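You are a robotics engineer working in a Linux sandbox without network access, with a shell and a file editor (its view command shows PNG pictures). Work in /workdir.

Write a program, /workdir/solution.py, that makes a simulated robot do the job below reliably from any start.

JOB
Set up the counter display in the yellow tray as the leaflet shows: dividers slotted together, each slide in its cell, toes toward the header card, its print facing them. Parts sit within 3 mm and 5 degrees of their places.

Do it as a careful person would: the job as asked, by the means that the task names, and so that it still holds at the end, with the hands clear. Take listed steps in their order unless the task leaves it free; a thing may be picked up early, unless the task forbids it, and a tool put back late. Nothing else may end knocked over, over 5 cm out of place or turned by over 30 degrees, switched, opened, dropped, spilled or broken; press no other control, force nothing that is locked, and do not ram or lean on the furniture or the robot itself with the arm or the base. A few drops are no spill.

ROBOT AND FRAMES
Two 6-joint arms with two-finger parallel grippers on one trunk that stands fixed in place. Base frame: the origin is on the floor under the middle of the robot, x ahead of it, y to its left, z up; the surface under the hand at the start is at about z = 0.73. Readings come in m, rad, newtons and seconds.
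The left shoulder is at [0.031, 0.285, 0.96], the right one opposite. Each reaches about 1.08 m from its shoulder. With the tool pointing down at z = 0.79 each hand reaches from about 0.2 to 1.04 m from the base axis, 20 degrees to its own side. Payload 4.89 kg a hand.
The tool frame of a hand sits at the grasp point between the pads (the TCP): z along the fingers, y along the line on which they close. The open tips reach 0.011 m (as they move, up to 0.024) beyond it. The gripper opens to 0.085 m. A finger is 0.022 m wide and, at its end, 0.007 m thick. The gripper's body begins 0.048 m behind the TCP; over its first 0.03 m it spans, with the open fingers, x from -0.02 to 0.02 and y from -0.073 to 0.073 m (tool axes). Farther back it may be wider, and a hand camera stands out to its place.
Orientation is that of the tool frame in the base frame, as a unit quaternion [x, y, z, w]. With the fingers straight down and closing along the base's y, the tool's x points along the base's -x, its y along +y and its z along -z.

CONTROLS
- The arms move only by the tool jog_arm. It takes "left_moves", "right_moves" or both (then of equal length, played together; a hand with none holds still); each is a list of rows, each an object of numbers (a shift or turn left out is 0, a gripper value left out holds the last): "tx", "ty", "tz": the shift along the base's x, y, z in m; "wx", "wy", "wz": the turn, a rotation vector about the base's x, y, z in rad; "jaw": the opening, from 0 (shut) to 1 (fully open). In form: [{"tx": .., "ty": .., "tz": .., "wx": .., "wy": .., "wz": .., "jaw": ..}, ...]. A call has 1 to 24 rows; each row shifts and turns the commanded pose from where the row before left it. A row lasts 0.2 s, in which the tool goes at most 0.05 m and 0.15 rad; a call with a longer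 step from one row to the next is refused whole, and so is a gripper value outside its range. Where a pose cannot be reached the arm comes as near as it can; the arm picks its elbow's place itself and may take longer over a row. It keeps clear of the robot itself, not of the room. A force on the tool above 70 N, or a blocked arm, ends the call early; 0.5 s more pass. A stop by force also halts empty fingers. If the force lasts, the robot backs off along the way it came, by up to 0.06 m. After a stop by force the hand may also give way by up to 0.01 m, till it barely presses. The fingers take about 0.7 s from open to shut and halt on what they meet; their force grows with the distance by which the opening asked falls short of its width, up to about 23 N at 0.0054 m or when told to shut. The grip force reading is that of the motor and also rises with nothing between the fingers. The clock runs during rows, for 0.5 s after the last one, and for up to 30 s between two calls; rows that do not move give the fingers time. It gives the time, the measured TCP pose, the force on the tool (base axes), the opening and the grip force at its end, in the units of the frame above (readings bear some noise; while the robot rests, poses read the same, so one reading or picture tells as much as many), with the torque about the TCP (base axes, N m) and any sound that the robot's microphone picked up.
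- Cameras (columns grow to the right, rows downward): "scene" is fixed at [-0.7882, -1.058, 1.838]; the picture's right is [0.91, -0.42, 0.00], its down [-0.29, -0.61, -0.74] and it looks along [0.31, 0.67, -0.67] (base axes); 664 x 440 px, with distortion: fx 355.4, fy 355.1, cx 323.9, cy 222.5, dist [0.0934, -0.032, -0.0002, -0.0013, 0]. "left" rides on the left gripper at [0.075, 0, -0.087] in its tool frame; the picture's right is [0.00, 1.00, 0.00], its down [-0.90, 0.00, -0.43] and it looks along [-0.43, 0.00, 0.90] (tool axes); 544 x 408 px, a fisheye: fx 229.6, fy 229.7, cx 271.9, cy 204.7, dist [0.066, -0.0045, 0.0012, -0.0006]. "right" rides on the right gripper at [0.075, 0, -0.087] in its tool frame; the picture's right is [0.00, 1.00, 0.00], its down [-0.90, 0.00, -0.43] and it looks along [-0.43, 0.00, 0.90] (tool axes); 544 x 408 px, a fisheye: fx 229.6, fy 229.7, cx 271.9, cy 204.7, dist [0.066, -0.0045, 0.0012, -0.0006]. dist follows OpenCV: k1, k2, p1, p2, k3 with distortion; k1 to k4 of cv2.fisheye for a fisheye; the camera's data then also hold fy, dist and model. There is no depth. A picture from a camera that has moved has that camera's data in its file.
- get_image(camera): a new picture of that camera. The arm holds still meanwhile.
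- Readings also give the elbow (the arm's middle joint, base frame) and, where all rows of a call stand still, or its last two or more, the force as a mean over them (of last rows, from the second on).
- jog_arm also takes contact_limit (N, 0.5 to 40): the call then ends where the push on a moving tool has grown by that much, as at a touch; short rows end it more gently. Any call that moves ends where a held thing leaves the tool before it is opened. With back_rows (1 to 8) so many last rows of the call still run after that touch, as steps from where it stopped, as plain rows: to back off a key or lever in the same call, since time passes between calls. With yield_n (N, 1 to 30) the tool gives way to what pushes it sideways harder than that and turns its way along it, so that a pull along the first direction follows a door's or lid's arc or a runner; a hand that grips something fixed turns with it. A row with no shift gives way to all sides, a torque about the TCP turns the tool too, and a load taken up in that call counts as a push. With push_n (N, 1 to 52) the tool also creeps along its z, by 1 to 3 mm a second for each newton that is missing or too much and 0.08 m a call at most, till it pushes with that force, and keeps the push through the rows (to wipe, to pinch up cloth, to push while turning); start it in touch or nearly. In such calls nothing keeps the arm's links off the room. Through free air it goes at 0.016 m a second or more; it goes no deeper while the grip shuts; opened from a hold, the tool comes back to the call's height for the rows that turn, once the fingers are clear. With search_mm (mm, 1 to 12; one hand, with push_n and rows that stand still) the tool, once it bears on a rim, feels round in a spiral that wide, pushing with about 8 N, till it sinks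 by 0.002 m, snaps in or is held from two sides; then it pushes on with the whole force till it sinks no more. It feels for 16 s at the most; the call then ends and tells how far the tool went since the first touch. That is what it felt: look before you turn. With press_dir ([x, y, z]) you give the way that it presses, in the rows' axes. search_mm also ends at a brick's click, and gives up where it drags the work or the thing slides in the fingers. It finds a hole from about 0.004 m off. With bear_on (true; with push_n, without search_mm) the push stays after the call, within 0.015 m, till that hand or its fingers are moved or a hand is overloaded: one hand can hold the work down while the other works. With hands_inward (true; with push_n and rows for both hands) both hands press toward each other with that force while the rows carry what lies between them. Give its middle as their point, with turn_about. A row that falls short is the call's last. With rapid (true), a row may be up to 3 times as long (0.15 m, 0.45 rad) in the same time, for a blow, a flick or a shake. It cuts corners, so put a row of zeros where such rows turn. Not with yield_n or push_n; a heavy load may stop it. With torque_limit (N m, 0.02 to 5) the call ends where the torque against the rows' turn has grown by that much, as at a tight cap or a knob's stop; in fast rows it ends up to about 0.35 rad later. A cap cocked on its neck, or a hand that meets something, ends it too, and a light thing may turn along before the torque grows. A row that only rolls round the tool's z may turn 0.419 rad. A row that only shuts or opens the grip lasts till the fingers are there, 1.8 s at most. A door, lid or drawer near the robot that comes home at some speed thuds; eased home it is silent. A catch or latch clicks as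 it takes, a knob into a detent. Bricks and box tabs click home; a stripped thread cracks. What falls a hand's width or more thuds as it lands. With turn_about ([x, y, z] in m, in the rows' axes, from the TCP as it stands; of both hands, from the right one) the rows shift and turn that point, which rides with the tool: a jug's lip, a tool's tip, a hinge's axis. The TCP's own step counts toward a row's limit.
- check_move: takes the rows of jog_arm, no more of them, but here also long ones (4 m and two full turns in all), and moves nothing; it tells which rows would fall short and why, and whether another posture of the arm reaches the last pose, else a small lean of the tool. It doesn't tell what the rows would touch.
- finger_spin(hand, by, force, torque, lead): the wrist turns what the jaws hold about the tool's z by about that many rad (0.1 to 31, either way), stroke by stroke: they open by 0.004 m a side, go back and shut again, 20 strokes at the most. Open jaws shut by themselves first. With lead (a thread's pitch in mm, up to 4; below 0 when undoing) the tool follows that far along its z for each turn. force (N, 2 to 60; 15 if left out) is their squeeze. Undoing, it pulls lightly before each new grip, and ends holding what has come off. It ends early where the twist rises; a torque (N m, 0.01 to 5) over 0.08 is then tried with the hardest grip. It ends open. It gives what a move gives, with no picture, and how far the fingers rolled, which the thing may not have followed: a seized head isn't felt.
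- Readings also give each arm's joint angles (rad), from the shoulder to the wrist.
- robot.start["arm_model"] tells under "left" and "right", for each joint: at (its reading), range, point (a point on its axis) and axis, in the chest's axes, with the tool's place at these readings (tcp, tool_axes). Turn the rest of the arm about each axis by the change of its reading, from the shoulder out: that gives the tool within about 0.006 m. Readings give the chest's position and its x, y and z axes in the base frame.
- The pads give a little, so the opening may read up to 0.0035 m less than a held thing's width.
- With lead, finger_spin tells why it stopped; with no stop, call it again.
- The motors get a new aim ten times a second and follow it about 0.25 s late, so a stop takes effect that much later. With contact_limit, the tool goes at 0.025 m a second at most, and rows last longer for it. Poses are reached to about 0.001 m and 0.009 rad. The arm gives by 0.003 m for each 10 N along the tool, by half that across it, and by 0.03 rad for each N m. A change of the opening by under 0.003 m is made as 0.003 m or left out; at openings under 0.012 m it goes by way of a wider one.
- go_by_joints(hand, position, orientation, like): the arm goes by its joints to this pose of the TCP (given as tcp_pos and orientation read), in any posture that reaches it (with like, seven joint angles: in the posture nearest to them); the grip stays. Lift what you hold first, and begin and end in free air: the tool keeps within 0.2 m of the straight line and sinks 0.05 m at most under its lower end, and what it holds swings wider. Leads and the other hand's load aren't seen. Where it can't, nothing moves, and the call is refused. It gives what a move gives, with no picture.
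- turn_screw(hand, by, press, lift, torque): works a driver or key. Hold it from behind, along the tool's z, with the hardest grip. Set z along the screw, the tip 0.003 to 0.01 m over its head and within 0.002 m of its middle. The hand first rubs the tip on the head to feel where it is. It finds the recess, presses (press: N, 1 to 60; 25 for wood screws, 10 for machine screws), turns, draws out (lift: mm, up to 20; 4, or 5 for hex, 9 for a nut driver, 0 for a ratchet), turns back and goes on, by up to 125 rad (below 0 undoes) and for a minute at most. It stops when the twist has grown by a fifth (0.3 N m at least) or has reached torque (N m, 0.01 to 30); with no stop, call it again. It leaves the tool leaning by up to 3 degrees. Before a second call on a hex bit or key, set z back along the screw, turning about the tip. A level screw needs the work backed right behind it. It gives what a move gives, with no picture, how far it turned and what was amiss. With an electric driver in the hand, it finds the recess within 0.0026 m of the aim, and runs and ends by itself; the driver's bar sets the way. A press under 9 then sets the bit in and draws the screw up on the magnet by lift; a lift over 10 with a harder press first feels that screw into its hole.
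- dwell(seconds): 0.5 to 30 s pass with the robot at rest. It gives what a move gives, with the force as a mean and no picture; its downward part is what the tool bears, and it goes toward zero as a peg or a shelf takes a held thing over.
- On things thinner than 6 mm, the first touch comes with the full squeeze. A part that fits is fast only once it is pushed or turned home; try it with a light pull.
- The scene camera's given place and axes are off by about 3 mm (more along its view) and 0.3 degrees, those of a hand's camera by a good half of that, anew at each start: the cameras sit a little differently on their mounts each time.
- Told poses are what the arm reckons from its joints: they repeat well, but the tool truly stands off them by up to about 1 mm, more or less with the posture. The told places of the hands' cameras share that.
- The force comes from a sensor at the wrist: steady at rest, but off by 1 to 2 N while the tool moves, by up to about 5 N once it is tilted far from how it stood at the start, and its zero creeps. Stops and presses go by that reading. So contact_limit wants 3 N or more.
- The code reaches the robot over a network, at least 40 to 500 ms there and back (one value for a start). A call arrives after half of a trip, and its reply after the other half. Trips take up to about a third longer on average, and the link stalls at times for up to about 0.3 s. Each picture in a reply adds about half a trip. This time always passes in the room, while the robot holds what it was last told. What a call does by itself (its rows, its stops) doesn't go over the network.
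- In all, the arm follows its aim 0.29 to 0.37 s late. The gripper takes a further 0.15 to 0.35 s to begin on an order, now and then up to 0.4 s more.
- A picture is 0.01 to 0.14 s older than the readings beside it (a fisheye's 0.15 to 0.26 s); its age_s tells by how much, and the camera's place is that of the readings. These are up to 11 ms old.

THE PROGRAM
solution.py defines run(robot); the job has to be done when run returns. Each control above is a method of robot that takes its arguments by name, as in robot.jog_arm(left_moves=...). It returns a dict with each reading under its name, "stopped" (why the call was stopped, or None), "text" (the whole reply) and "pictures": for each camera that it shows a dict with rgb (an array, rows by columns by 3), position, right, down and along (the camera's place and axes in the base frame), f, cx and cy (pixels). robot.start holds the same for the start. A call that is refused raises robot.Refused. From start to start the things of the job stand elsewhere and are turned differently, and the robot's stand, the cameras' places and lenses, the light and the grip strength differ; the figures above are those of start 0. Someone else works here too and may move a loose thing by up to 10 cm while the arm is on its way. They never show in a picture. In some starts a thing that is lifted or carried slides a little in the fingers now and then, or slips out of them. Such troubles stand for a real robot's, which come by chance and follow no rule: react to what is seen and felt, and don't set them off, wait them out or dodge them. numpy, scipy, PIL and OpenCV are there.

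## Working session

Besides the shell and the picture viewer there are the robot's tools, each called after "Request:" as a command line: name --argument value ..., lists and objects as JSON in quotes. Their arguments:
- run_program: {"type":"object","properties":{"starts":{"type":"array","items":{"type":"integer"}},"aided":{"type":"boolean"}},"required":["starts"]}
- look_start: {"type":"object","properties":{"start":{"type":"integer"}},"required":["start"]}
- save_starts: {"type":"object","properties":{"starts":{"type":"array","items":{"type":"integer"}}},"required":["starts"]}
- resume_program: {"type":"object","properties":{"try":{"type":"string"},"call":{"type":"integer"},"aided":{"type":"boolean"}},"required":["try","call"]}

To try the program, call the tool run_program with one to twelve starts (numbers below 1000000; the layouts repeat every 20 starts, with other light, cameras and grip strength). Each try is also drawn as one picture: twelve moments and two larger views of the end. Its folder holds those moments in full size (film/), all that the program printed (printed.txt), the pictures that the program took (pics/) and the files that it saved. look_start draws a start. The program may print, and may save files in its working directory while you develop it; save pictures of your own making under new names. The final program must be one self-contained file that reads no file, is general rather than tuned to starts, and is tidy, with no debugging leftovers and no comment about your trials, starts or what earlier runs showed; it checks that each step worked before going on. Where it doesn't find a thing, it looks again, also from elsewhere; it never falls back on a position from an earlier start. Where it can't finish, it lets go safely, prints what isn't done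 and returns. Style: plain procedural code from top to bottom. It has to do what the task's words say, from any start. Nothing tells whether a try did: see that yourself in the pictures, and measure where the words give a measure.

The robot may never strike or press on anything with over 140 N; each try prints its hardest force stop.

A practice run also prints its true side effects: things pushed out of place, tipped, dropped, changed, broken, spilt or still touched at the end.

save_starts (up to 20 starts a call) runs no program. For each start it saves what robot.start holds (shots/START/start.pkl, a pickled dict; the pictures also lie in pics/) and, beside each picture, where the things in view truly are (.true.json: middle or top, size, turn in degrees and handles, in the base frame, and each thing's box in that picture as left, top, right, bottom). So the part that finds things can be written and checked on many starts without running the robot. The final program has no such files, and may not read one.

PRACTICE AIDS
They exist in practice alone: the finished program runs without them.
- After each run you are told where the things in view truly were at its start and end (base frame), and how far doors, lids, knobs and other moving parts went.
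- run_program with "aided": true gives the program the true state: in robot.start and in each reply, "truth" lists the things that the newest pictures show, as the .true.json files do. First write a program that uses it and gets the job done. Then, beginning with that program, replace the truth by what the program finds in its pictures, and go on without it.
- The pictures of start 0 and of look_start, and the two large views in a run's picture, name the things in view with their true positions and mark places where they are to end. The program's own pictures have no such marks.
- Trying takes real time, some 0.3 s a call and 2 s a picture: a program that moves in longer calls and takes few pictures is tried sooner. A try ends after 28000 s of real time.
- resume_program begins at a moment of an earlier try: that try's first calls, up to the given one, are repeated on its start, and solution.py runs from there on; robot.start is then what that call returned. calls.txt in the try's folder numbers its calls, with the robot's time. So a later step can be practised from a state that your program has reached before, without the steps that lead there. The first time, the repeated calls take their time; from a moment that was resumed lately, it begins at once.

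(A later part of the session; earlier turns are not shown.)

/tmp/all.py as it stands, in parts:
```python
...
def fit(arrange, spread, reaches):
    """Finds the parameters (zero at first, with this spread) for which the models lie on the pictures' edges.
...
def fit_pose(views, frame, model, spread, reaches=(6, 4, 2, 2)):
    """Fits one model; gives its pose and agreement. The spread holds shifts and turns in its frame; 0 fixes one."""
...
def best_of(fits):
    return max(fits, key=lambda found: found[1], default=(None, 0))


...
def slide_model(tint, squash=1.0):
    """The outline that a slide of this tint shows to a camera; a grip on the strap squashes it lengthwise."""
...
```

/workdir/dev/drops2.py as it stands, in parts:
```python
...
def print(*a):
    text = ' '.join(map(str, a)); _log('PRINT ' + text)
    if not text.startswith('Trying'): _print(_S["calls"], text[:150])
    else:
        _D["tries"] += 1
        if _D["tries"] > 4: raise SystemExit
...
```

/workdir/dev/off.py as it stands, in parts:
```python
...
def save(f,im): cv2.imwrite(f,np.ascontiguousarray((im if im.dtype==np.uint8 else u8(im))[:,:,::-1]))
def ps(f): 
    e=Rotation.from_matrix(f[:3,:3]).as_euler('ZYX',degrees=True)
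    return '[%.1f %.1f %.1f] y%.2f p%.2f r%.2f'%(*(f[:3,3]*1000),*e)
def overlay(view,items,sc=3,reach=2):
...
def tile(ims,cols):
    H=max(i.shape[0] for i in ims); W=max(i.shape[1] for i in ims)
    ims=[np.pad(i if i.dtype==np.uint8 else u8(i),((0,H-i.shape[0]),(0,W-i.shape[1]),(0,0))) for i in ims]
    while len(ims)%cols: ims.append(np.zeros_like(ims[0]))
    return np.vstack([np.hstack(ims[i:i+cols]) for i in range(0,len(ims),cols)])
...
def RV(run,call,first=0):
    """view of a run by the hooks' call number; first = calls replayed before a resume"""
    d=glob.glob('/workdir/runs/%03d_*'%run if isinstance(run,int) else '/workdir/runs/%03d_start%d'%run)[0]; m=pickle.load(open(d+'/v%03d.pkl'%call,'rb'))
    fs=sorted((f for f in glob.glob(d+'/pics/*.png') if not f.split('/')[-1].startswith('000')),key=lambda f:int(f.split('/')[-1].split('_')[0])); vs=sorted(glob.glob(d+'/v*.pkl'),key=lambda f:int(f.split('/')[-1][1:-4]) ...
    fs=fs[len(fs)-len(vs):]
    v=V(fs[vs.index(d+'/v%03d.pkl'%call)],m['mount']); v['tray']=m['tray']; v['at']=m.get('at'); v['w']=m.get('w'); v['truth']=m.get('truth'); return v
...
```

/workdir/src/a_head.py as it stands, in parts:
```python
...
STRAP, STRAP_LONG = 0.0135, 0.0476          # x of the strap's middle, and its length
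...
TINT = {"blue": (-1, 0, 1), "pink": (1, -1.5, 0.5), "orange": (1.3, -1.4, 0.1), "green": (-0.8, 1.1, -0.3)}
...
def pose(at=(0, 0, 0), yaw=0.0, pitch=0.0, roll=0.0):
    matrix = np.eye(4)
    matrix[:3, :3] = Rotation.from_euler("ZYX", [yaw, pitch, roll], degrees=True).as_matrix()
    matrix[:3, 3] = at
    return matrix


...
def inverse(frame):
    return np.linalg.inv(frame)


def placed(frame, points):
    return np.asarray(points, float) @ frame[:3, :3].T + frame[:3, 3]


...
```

View /tmp/sheet.png

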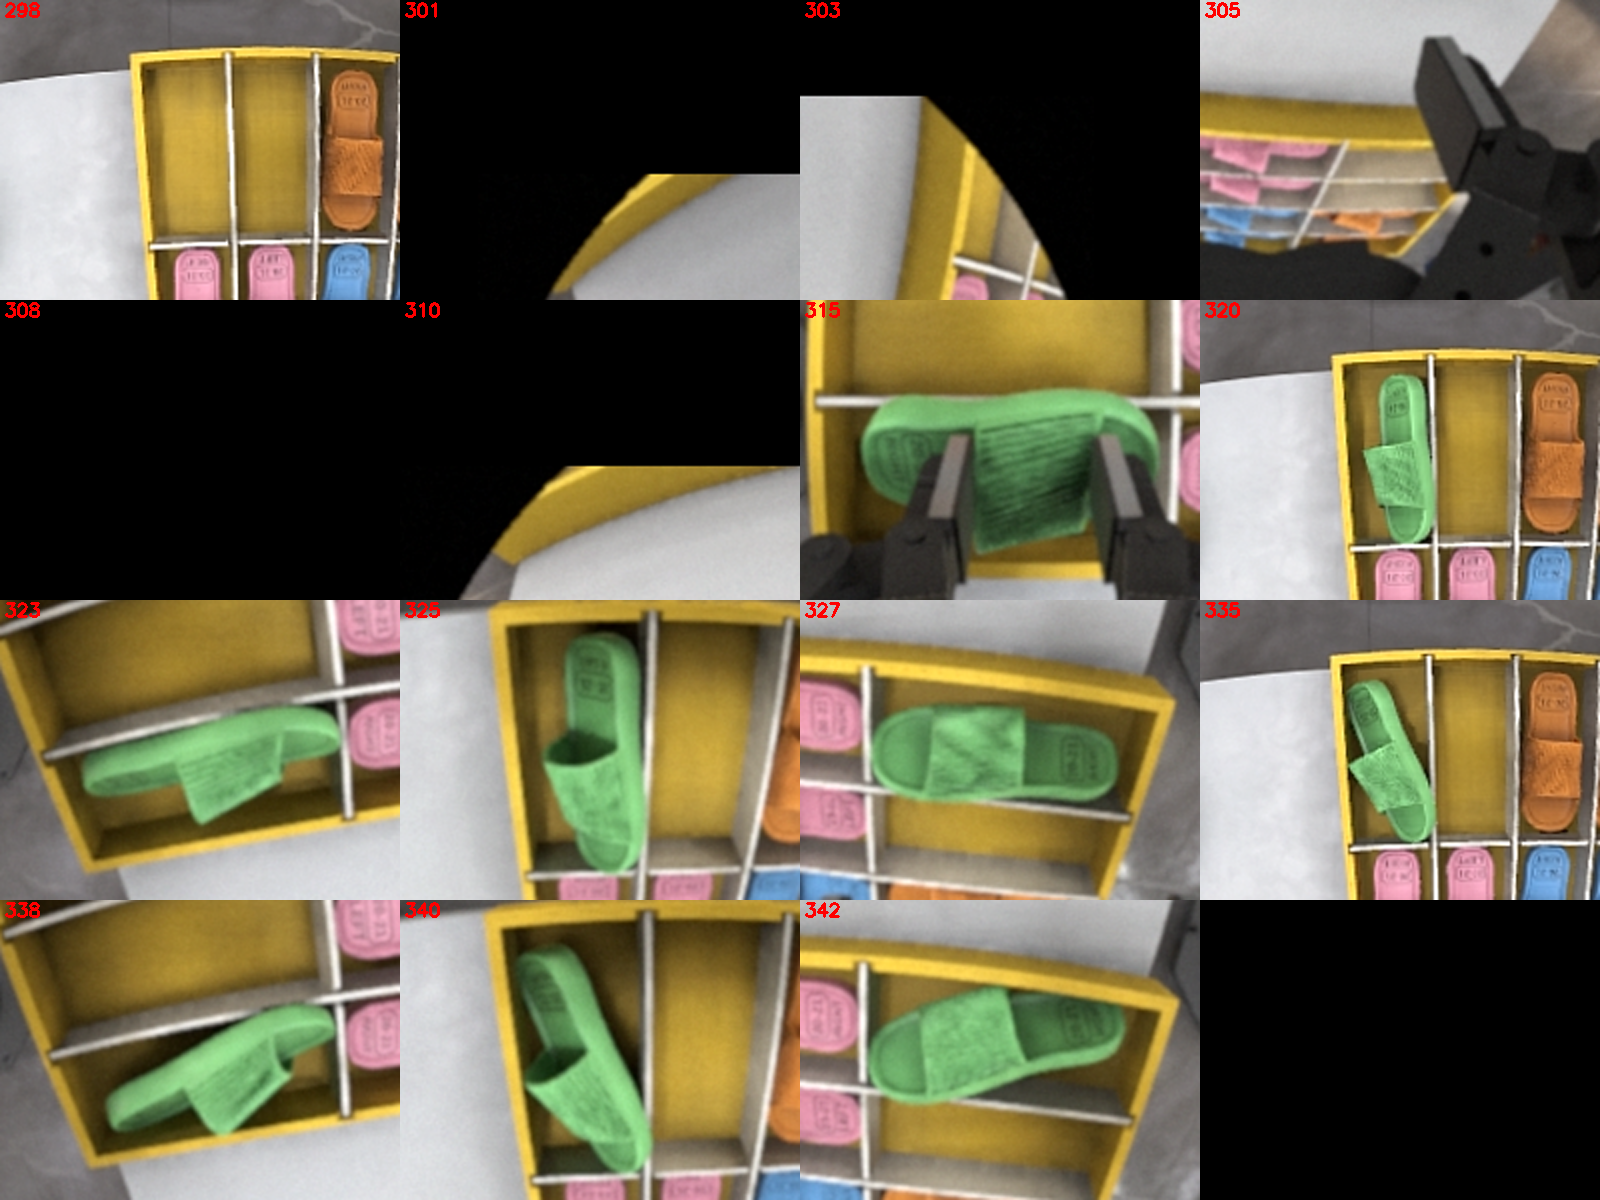

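```bash
cd /workdir && cat src/d_slides.py; grep -h "grasp<take_slide" runs/042_start630/log.txt | cut -c1-110 | head -12; for d in runs/042_*; do echo $d $(grep -h "travel<carry_slide" $d/log.txt | sed 's/.* w\([0-9.]*\) g\([0-9.]*\).*/\1:\2/' | tr '\n' ' '); done;  grep -h "see_slide<carry_slide: fit" runs/04[12]_*/log.txt | sed 's/.*sh\([0-9.]*\).*/\1/' | sort -n | tr '\n' ' '
```

```text
# ---------------------------------------------------------------- the slides

def slide_parts():
    """The corners of three convex bodies that make up a slide: heel, forefoot and strap."""
    along = np.array([-67, -66, -63.5, -59, -53, -45, -25, -10, 5, 20, 35, 46, 54, 60, 64, 66.2, 67]) / 1000
    half = np.array([0, 7.4, 13.2, 16.8, 19.1, 19.8, 19.6, 20.3, 23.9, 25.5, 25.8, 24.2, 21.2, 17.2, 12.5, 5.3, 0])
    sole = np.array([(x * shrink, side * y * shrink, z) for x, y in zip(along, half / 1000) for side in (1, -1)
                     for z, shrink in ((0.0005, 0.94), (0.006, 1.0), (0.015, 1.01))])
    strap = [(x, wide * np.cos(a), 0.014 + (top - 0.014) * np.sin(a) ** 0.62)
             for x, wide, top in ((-0.0106, 0.022, 0.043), (0.0135, 0.0245, 0.036), (0.037, 0.026, 0.0265))
             for a in np.linspace(0, 3.14, 13)]
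    return [sole[sole[:, 0] < -0.005], sole[sole[:, 0] > -0.015], np.array(strap)]


def slide_model(tint, squash=1.0):
    """The outline that a slide of this tint shows to a camera; a grip on the strap squashes it lengthwise."""
    parts = [(part - STRAP * X) * (squash, 1, 1) + STRAP * X for part in slide_parts()]

    def outline(view, frame):
        pixels = [project(view, placed(frame, part)).astype(np.float32) for part in parts]
        orders = [cv2.convexHull(corners, returnPoints=False)[:, 0] for corners in pixels]
        edges = []
        for k, (part, order) in enumerate(zip(parts, orders)):
            for a, b in zip(part[order], part[np.roll(order, 1)]):
                if np.linalg.norm(a - b) > 1e-4:
                    inward = part.mean(axis=0) - (a + b) / 2
                    edges += [(k, point) for point in edge(a, b, inward / np.linalg.norm(inward), tint, 0.004)]
        spots = project(view, placed(frame, [point[0] for _, point in edges]))
        return np.array([point for (k, point), spot in zip(edges, spots.tolist())
                         if all(cv2.pointPolygonTest(pixels[j][orders[j]], spot, True) < -0.2
                                for j in range(len(parts)) if j != k)])

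    return outline


def fit_slide(view, guess, colour, reaches=(8, 5, 3, 2)):
    return fit_pose([view], guess, slide_model(TINT[colour]), flat(0.01, 8), reaches)


def fit_either_way(view, guess, colour):
    """As fit_slide, where it is not known which end is the heel. On a bright table an orange rim looks yellow."""
    tints = [TINT[colour]] + [YELLOW] * (colour == "orange")
    return best_of(fit_pose([view], guess @ pose(yaw=turn), slide_model(tint), flat(0.01, 8), (8, 5, 3, 2))
                   for turn in (0, 180) for tint in tints)


def colour_mask(view, colour):
    hue, saturation = hue_and_saturation(np.minimum(view["rgb"], view["glare"]))
    glare = cv2.GaussianBlur(view["rgb"].max(axis=2), (0, 0), 0.8) > 0.96 * view["glare"]
    low, high, least = (np.where(glare, pale, plain) for pale, plain in zip(PALE[colour], (*HUES[colour], 0.22)))
    return np.uint8((hue > low) & (hue < high) & (saturation > least) & ((saturation < 0.62) | (hue < HUES[colour][1])))


def search_slides(view, colour):
    """The poses of the slides of this colour that stand on the table or on the tray's floor."""
    cell = 0.003
    rgb, clear, points = plan_view(view, pose((0.7, -0.1, TABLE + 0.02)), 0.45, 0.7, cell)
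    mask = sample(colour_mask(view, colour), project(view, points)) * clear
    groups = []
    for blob in blobs(cv2.morphologyEx(mask, cv2.MORPH_OPEN, np.ones((3, 3), np.uint8)), 0.003 / cell ** 2):
        spots = points[blob][:, :2]
        if np.median(rgb[blob].max(axis=1)) < 0.43:
            continue
        if len(spots) < 0.011 / cell ** 2:
            groups.append(spots)
        elif len(spots) < 0.022 / cell ** 2:
            offsets = (spots - spots.mean(axis=0)) @ np.linalg.eigh(np.cov(spots.T))[1]
            groups += [spots[side * offset > 0] for offset in offsets.T for side in (1, -1)]
    fits = []
    for spots in groups:
        axis = np.linalg.eigh(np.cov(spots.T))[1][:, 1]
        guess = pose((*spots.mean(axis=0), TABLE), np.degrees(np.arctan2(axis[1], axis[0])))
        fits.append(fit_either_way(view, guess, colour))
    return [slide for slide, share in sorted(fits, key=lambda found: -found[1]) if share > 0.6]


def search_stray(views, colour, near, others):
    """The pose, however tilted, of the highest slide that these pictures show near a point, or None.
    The space that has its colour in all pictures, less that of the other slides, tells where to start."""
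    across, up = np.arange(-0.16, 0.16, 0.004), np.arange(0, 0.12, 0.004)
    grid = np.stack(np.meshgrid(across, across, up, indexing="ij"), -1) + (near[0], near[1], TABLE)
    solid = np.all([sample(colour_mask(view, colour), project(view, grid)) for view in views], axis=0)
    for other in others:
        x, y, z = np.moveaxis(placed(inverse(other), grid), -1, 0)
        solid &= (np.abs(x) > 0.07) | (np.abs(y) > 0.03) | (z > np.where(x < -0.02, 0.03, 0.045))
    labels, count = label(solid)
    bodies = [grid[labels == k + 1] for k in range(count) if np.sum(labels == k + 1) > 300]
    found, model = [], slide_model(TINT[colour])
    for body in sorted(bodies, key=lambda body: np.linalg.norm((body.mean(axis=0) - near)[:2]))[:3]:
        axis = np.linalg.eigh(np.cov(body.T))[1][:, 2]
        yaw, pitch = np.degrees([np.arctan2(axis[1], axis[0]), -np.arcsin(axis[2])])
        starts = [pose(body.mean(axis=0), yaw, pitch, roll) @ pose(yaw=turn) @ pose((-0.003, 0, -0.016))
                  for roll in range(0, 360, 45) for turn in (0, 180)]
        fits = [fit_pose(views, start, model, [0.01] * 3 + [25, 10, 10], (12, 7, 4)) for start in starts]
        slide, share = fit_pose(views, best_of(fits)[0], model, [0.005] * 3 + [10, 5, 5])
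        if share > 0.65 and all(gap(slide, other)[0] > 0.012 for other in others):
            found.append(slide)
    return max(found, key=lambda slide: placed(slide, 0.016 * Z)[2], default=None)


def word_scores(view, slide):
    """How well each foot's word matches the print on a slide's heel."""
    cell = 0.00025
    grey = plan_view(view, slide @ pose((-0.053, 0, 0.015), 180), 0.0065, 0.0135, cell)[0].mean(axis=2)

    def relief(image):
        return cv2.GaussianBlur(image, (0, 0), 1.5) - cv2.GaussianBlur(image, (0, 0), 6)

    scores = {}
    for foot, strokes in WORDS.items():
        ink = np.zeros(grey.shape, np.uint8)
        lines = [np.int32(16 * (np.reshape(stroke, (-1, 2)) / 1000 + (0.0135, 0.0065)) / cell) for stroke in strokes]
        cv2.polylines(ink, lines, False, 255, 4, cv2.LINE_AA, 4)
        word = relief(-cv2.GaussianBlur(np.float32(ink), (0, 0), 1.5))[10:-10, 12:-12]
        scores[foot] = cv2.matchTemplate(relief(grey), word, cv2.TM_CCOEFF_NORMED).max()
    return scores
147  340 grasp<take_slide: r [670.5 -281.1 771.7] h-78.7 F[-0.2, 0.8, 4.9] w34.4 g15.4 
163  374 grasp<take_slide: r [844.7 -184.1 771.6] h-94.0 F[0.5, 0.9, 3.3] w34.0 g15.1 
175  399 grasp<take_slide: r [756.1 247.6 775.8] h-88.8 F[1.1, 1.3, 4.5] w34.4 g14.4 
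184  416 grasp<take_slide: r [756.8 245.6 775.6] h-89.4 F[0.2, 1.3, 3.5] w34.4 g14.1 
198  446 grasp<take_slide: r [832.0 -415.8 772.0] h111.2 F[-1.7, 0.3, 2.4] w34.9 g13.4 
211  474 grasp<take_slide: r [761.8 110.0 775.8] h-88.5 F[0.6, 1.0, 4.4] w34.4 g13.9 
240  548 grasp<take_slide: r [636.0 -45.1 772.0] h-95.9 F[-0.4, 1.2, 3.6] w34.4 g13.7 
257  584 grasp<take_slide: r [611.1 -392.0 771.8] h81.7 F[-1.5, 0.6, 2.9] w34.0 g14.4 
278  634 grasp<take_slide: r [827.7 -89.1 771.6] h-84.8 F[-0.2, 1.8, 3.8] w34.4 g15.3 
294  667 grasp<take_slide: r [851.8 -267.0 771.5] h-94.4 F[0.0, 1.5, 4.4] w34.4 g15.0 
313  723 grasp<take_slide: r [817.3 -223.0 770.5] h-92.3 F[0.3, 1.4, 3.6] w34.4 g15.4 
331  773 grasp<take_slide: r [625.6 19.4 777.2] h93.8 F[-0.1, 1.3, 1.0] w34.0 g12.4 
runs/042_start612 35.1:13.3 34.7:13.8 34.7:14.0 34.7:14.3 35.1:14.1 34.7:15.2 34.7:13.7 34.7:13.3
runs/042_start613 35.6:15.6 34.8:14.7 34.8:12.7 35.2:12.5 34.4:12.2 35.6:15.2 30.4:0.0 35.6:15.8 35.2:13.2
runs/042_start614 34.0:14.6 34.4:15.7 34.7:14.2 34.4:14.2 34.4:16.0 34.4:13.7 34.0:16.0 34.4:16.0
runs/042_start615 34.9:15.9 34.9:16.0 34.9:15.1 34.4:15.6 34.9:15.3 34.9:14.5 34.9:15.2 34.9:14.2
runs/042_start616 35.2:13.4 34.8:13.7 35.2:12.0 34.8:12.8 31.7:0.1 35.6:13.2 35.2:13.6 35.2:13.8 34.8:13.2
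runs/042_start617 34.3:15.7 34.8:14.4 34.3:15.9 34.8:14.1 34.8:15.0 34.8:15.1 34.8:15.4 34.3:14.9
runs/042_start618 34.3:14.1 34.3:14.3 34.3:15.1 34.3:14.6 34.3:14.5 34.3:14.3 34.3:13.2 34.0:14.5
runs/042_start619 35.6:11.8 35.6:11.6 30.4:0.0 35.6:11.3 35.2:10.2 35.6:11.9 35.6:11.1 35.6:12.0 35.6:11.8
runs/042_start622 34.8:13.6 34.3:15.3 34.8:13.0 34.3:14.2 34.8:14.4 34.3:12.4 34.0:13.4 34.3:14.8
runs/042_start627 35.5:12.7 35.5:11.2 35.5:12.1 35.1:12.4 35.5:11.6 35.1:11.8 35.1:12.3 35.5:12.3
runs/042_start628 35.7:11.8 35.7:12.3 35.7:15.0 31.2:0.0 34.5:9.1 35.1:12.7 35.1:13.8 35.1:12.9 35.7:11.7
runs/042_start630 34.4:15.1 34.0:15.4 34.4:13.1 34.4:14.2 34.4:14.4 34.4:15.3 30.9:0.0 34.0:12.2 30.0:0.0
0.00 0.06 0.33 0.39 0.39 0.47 0.47 0.51 0.51 0.51 0.51 0.52 0.53 0.53 0.53 0.54 0.56 0.56 0.57 0.59 0.59 0.59 0.61 0.62 0.62 0.62 0.62 0.63 0.64 0.64 0.64 0.65 0.65 0.66 0.66 0.66 0.66 0.68 0.68 0.69 0.69 0.69 0.70 0.70 0.71 0.71 0.71 0.72 0.72 0.74 0.74 0.74 0.75 0.78 0.78 0.78 0.78 0.78 0.79 0.79 0.79 0.80 0.80 0.80 0.81 0.81 0.81 0.81 0.82 0.82 0.83 0.83 0.84 0.84 0.85 0.85 0.85 0.86 0.86 0.86 0.86 0.86 0.86 0.86 0.86 0.86 0.87 0.88 0.88 0.89 0.89 0.89 0.89 0.89 0.89 0.89 0.90 0.90 0.90 0.91 0.91 0.91 0.91 0.91 0.91 0.92 0.92 0.92 0.92 0.92 0.92 0.92 0.94 0.94 0.94 0.94 0.94 0.94 0.94 0.96 0.97 0.97 0.97 
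```

```bash
cd /workdir && cat > /tmp/t4.py <<'E'
exec(open('/workdir/dev/off.py').read())
import time,re
def test(run,call):
    v=RV(run,call); w=SimpleNamespace(**v['w'])
    model = slide_model(TINT[w.slide[0]], w.width[w.hand] / STRAP_LONG)
    held = w.at[w.hand] @ inverse(w.grip); t=time.time()
    pads=pose(placed(w.grip,0.008*Z)); ims=[]
    fits=[]
    for roll in (0,-20,20,-40,40):
        f=fit_pose([v], held@pads@pose(roll=roll)@inverse(pads), model, [0.0001, 0.008, 0.005, 12, 2, 2], (8, 5, 3, 2)); fits.append(f)
        print('  ',roll,ps(inverse(held)@f[0]),'%.2f'%f[1])
    print(run,call,time.time()-t)
    return overlay(v,[(best_of(fits)[0],model)],2)[200:750,250:850]
ims=[test((42,630),315)]
for d in sorted(glob.glob('/workdir/runs/0[234][0-9]_*/log.txt')):
    run=tuple(map(int,re.search(r'(\d+)_start(\d+)',d).groups())); seen=set()
    if run[0]<27 or run==(42,630): continue
    for l in open(d):
        m=re.search(r'see_slide<carry_slide: fit.*sh([\d.]+)',l)
        if m and float(m.group(1))<0.4 and l.split()[0] not in seen:
            seen.add(l.split()[0]); ims.append(test(run,int(l.split()[0])))
save('/tmp/sheet.png',tile(ims[:9],3))
E
python3 /tmp/t4.py
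```

```text
   0 [0.0 8.9 -5.8] y-0.68 p-0.15 r-9.33 0.06
   -20 [-0.0 -8.6 4.9] y0.01 p-0.02 r-21.74 0.07
   20 [0.0 15.9 -7.7] y-3.15 p0.78 r15.38 0.49
   -40 [0.0 -19.1 14.1] y0.00 p0.00 r-40.00 0.00
   40 [-0.0 19.7 -8.2] y-2.96 p1.81 r35.42 0.70
(42, 630) 315 0.1521010398864746
   0 [-0.1 -1.9 4.5] y-1.41 p-5.43 r7.67 0.59
   -20 [-0.0 -5.4 3.7] y-1.19 p-2.42 r-14.95 0.43
   20 [0.0 19.1 -3.2] y0.74 p-2.68 r14.86 0.36
   -40 [-0.0 -10.3 3.0] y0.86 p-0.12 r-33.58 0.37
   40 [-0.0 15.9 8.9] y-1.42 p-1.08 r31.00 0.23
(28, 405) 282 0.19556450843811035
   0 [0.0 6.5 2.5] y-0.08 p-0.02 r-0.63 0.07
   -20 [0.0 -6.6 1.9] y-0.68 p1.03 r-18.24 0.06
   20 [-0.0 14.6 3.1] y-0.78 p-0.04 r6.42 0.28
   -40 [0.0 -23.3 3.5] y0.15 p1.10 r-45.45 0.12
   40 [0.0 23.9 1.0] y-0.13 p0.54 r37.08 0.12
(28, 419) 504 0.17457246780395508
   0 [-0.0 1.2 -1.5] y-0.47 p-1.17 r0.63 0.68
   -20 [-0.0 -1.2 -2.0] y-1.33 p1.91 r-11.23 0.80
   20 [-0.0 15.9 -2.1] y-1.56 p-0.04 r20.23 0.27
   -40 [-0.0 -18.9 18.7] y0.61 p0.30 r-33.79 0.16
   40 [-0.0 23.5 5.5] y-3.43 p0.78 r57.86 0.42
(32, 400) 155 0.17663311958312988
   0 [-0.0 0.8 -0.6] y-0.81 p-1.38 r1.09 0.66
   -20 [-0.0 -1.6 -1.0] y-1.34 p1.72 r-10.88 0.68
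   20 [-0.0 2.4 -0.3] y-0.60 p0.35 r9.13 0.59
   -40 [-0.0 -23.0 18.2] y0.08 p-0.29 r-39.69 0.12
   40 [-0.0 21.4 3.6] y0.12 p0.21 r40.10 0.10
(32, 400) 325 0.17246031761169434
   0 [-0.0 5.8 7.4] y-3.27 p1.97 r2.18 0.41
   -20 [0.0 -15.0 6.1] y-0.24 p0.22 r-16.14 0.04
   20 [-0.0 7.9 7.2] y-3.04 p2.61 r12.96 0.44
   -40 [0.0 -18.7 10.9] y-1.68 p1.74 r-42.59 0.07
   40 [-0.0 28.4 6.5] y-3.64 p0.24 r58.78 0.31
(32, 401) 234 0.21124792098999023
   0 [-0.0 1.2 0.6] y-0.83 p-1.71 r1.21 0.58
   -20 [-0.0 -2.3 2.2] y-1.41 p-0.13 r-15.87 0.59
   20 [-0.0 2.4 0.4] y-0.68 p0.41 r5.17 0.41
   -40 [0.0 -19.7 14.2] y0.02 p-0.01 r-40.08 0.04
   40 [-0.0 22.6 4.6] y0.45 p0.27 r40.29 0.10
(32, 401) 304 0.16643190383911133
   0 [-0.0 2.5 -2.5] y-1.39 p-0.41 r3.50 0.64
   -20 [0.0 -17.2 6.3] y0.17 p0.02 r-18.13 0.04
   20 [-0.0 4.5 -1.0] y-0.99 p-0.40 r14.95 0.54
   -40 [0.0 -22.0 14.3] y0.08 p-0.05 r-40.42 0.00
   40 [0.0 22.1 -0.6] y-0.25 p-0.07 r42.11 0.12
(32, 402) 287 0.1791236400604248
   0 [-0.0 1.3 -2.7] y0.07 p-0.62 r1.45 0.67
   -20 [-0.0 -2.3 -1.3] y-0.58 p2.08 r-16.42 0.67
   20 [-0.0 3.2 -2.3] y0.13 p-0.28 r12.85 0.56
   -40 [-0.0 -19.2 14.2] y-0.00 p-0.00 r-39.97 0.00
   40 [0.0 22.0 1.4] y0.19 p0.12 r43.84 0.10
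(32, 403) 267 0.17095017433166504
   0 [-0.1 2.1 0.5] y-0.52 p-2.53 r5.85 0.61
   -20 [-0.0 -1.2 0.7] y-1.12 p-0.42 r-11.06 0.72
   20 [-0.0 3.8 1.0] y-0.21 p-1.85 r15.43 0.58
   -40 [0.0 -19.3 14.2] y0.01 p0.00 r-39.96 0.04
   40 [0.0 22.5 -5.2] y-0.33 p-0.20 r42.88 0.13
(32, 404) 277 0.16887331008911133
   0 [-0.0 1.4 -2.1] y0.12 p-1.70 r2.56 0.71
   -20 [-0.0 -1.3 -2.2] y-0.38 p1.25 r-10.88 0.78
   20 [-0.0 3.5 -1.9] y0.22 p-1.06 r14.95 0.62
   -40 [0.0 -19.1 14.1] y0.00 p0.00 r-40.00 0.00
   40 [-0.0 22.4 1.8] y-0.10 p0.07 r41.42 0.12
(32, 406) 267 0.16538763046264648
   0 [-0.0 2.6 -0.2] y-1.09 p-0.81 r1.24 0.62
   -20 [-0.0 0.6 -0.3] y-1.29 p-0.29 r-9.05 0.70
   20 [-0.0 4.5 0.0] y-1.01 p0.36 r11.64 0.58
   -40 [0.0 -24.2 17.8] y0.11 p0.13 r-43.62 0.04
   40 [-0.0 22.0 5.0] y0.40 p0.30 r39.83 0.12
(32, 407) 343 0.1839430332183838
   0 [-0.0 3.9 1.6] y-4.46 p0.21 r4.38 0.60
   -20 [0.0 -10.8 5.4] y0.00 p0.00 r-20.00 0.00
   20 [0.0 6.7 1.6] y1.69 p1.31 r3.75 0.39
   -40 [0.0 -18.8 13.9] y0.01 p0.00 r-40.23 0.08
   40 [0.0 24.9 4.9] y-1.54 p0.37 r64.36 0.28
(32, 412) 306 0.17818903923034668
   0 [-0.0 1.9 -0.8] y-1.53 p-0.05 r0.74 0.65
   -20 [-0.0 -10.0 6.8] y-0.35 p-0.11 r-16.94 0.24
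   20 [-0.0 4.6 1.0] y-1.27 p0.73 r16.48 0.53
   -40 [-0.0 -22.1 17.4] y-0.02 p-0.09 r-39.95 0.20
   40 [-0.0 26.1 2.8] y-3.04 p0.08 r47.92 0.23
(32, 412) 540 0.18636274337768555
   0 [-0.0 -1.8 -2.1] y0.75 p0.32 r-2.01 0.67
   -20 [-0.0 -4.7 -0.1] y0.22 p-1.19 r-18.69 0.49
   20 [-0.0 10.2 5.9] y-0.15 p0.14 r20.25 0.12
   -40 [0.0 -22.1 1.5] y-0.42 p-0.11 r-41.07 0.12
   40 [0.0 19.5 14.3] y0.01 p-0.00 r39.76 0.00
(32, 413) 216 0.19015240669250488
   0 [-0.0 -0.8 -6.7] y0.15 p-0.51 r-10.78 0.62
   -20 [-0.0 -2.1 -7.0] y-0.29 p-1.10 r-17.55 0.70
   20 [-0.0 8.3 6.5] y-1.13 p1.14 r5.55 0.34
   -40 [0.0 -25.5 -2.0] y1.50 p3.04 r-42.15 0.21
   40 [-0.0 12.3 7.2] y-1.22 p0.20 r16.59 0.24
(32, 413) 255 0.19757294654846191
   0 [-0.0 1.1 -2.3] y-0.86 p0.53 r0.84 0.67
   -20 [-0.0 -17.0 11.0] y-0.10 p-1.64 r-14.60 0.04
   20 [-0.0 3.2 -2.2] y-0.65 p-1.30 r13.42 0.54
   -40 [0.0 -19.1 14.1] y0.00 p0.00 r-40.00 0.00
   40 [-0.0 21.7 2.4] y-0.01 p0.07 r39.83 0.15
(32, 415) 282 0.16572022438049316
   0 [-0.0 2.3 2.5] y-1.25 p-0.83 r-0.66 0.53
   -20 [0.0 -11.6 4.9] y-0.06 p0.03 r-19.56 0.08
   20 [-0.0 3.9 2.6] y-1.58 p0.73 r6.93 0.49
   -40 [-0.0 -18.0 14.1] y-0.03 p0.02 r-39.82 0.00
   40 [0.0 22.5 -2.3] y-0.10 p-0.07 r42.55 0.10
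(32, 419) 351 0.18064022064208984
   0 [-0.1 10.9 2.4] y-2.93 p-1.28 r13.15 0.57
   -20 [0.0 -12.5 6.6] y-0.36 p0.34 r-15.55 0.07
   20 [-0.1 15.9 2.8] y-3.11 p0.66 r38.63 0.63
   -40 [0.0 -17.2 10.2] y-1.48 p1.51 r-44.42 0.09
   40 [-0.0 14.0 1.4] y1.38 p0.31 r9.79 0.49
(37, 502) 463 0.18512940406799316
   0 [0.0 -0.6 -3.1] y2.59 p3.79 r0.91 0.63
   -20 [-0.0 -6.0 9.8] y0.66 p-2.63 r-20.69 0.46
   20 [0.0 13.7 1.2] y-0.41 p-1.94 r29.58 0.29
   -40 [-0.0 -8.7 11.6] y0.13 p2.89 r-29.07 0.46
   40 [0.0 16.3 -0.9] y-2.83 p-1.99 r35.63 0.26
(37, 505) 394 0.21355080604553223
   0 [-0.0 2.4 -7.3] y-0.14 p-0.20 r-8.75 0.62
   -20 [-0.0 1.4 -7.3] y-0.27 p-0.01 r-14.01 0.62
   20 [-0.0 0.1 15.8] y-1.11 p0.31 r5.31 0.24
   -40 [-0.0 -28.6 7.2] y0.40 p-0.13 r-46.67 0.22
   40 [0.0 12.0 8.9] y0.41 p0.32 r18.03 0.19
(42, 613) 305 0.20879030227661133
   0 [0.0 -3.5 -5.1] y-2.52 p0.56 r1.91 0.72
   -20 [0.1 -6.7 -2.0] y-3.97 p-0.57 r-11.80 0.31
   20 [-0.0 7.9 -1.8] y2.63 p2.75 r30.33 0.31
   -40 [-0.0 -20.5 6.9] y-0.26 p1.51 r-48.01 0.10
   40 [-0.0 21.0 10.8] y-1.14 p-0.74 r45.62 0.08
(42, 628) 224 0.19558262825012207
```

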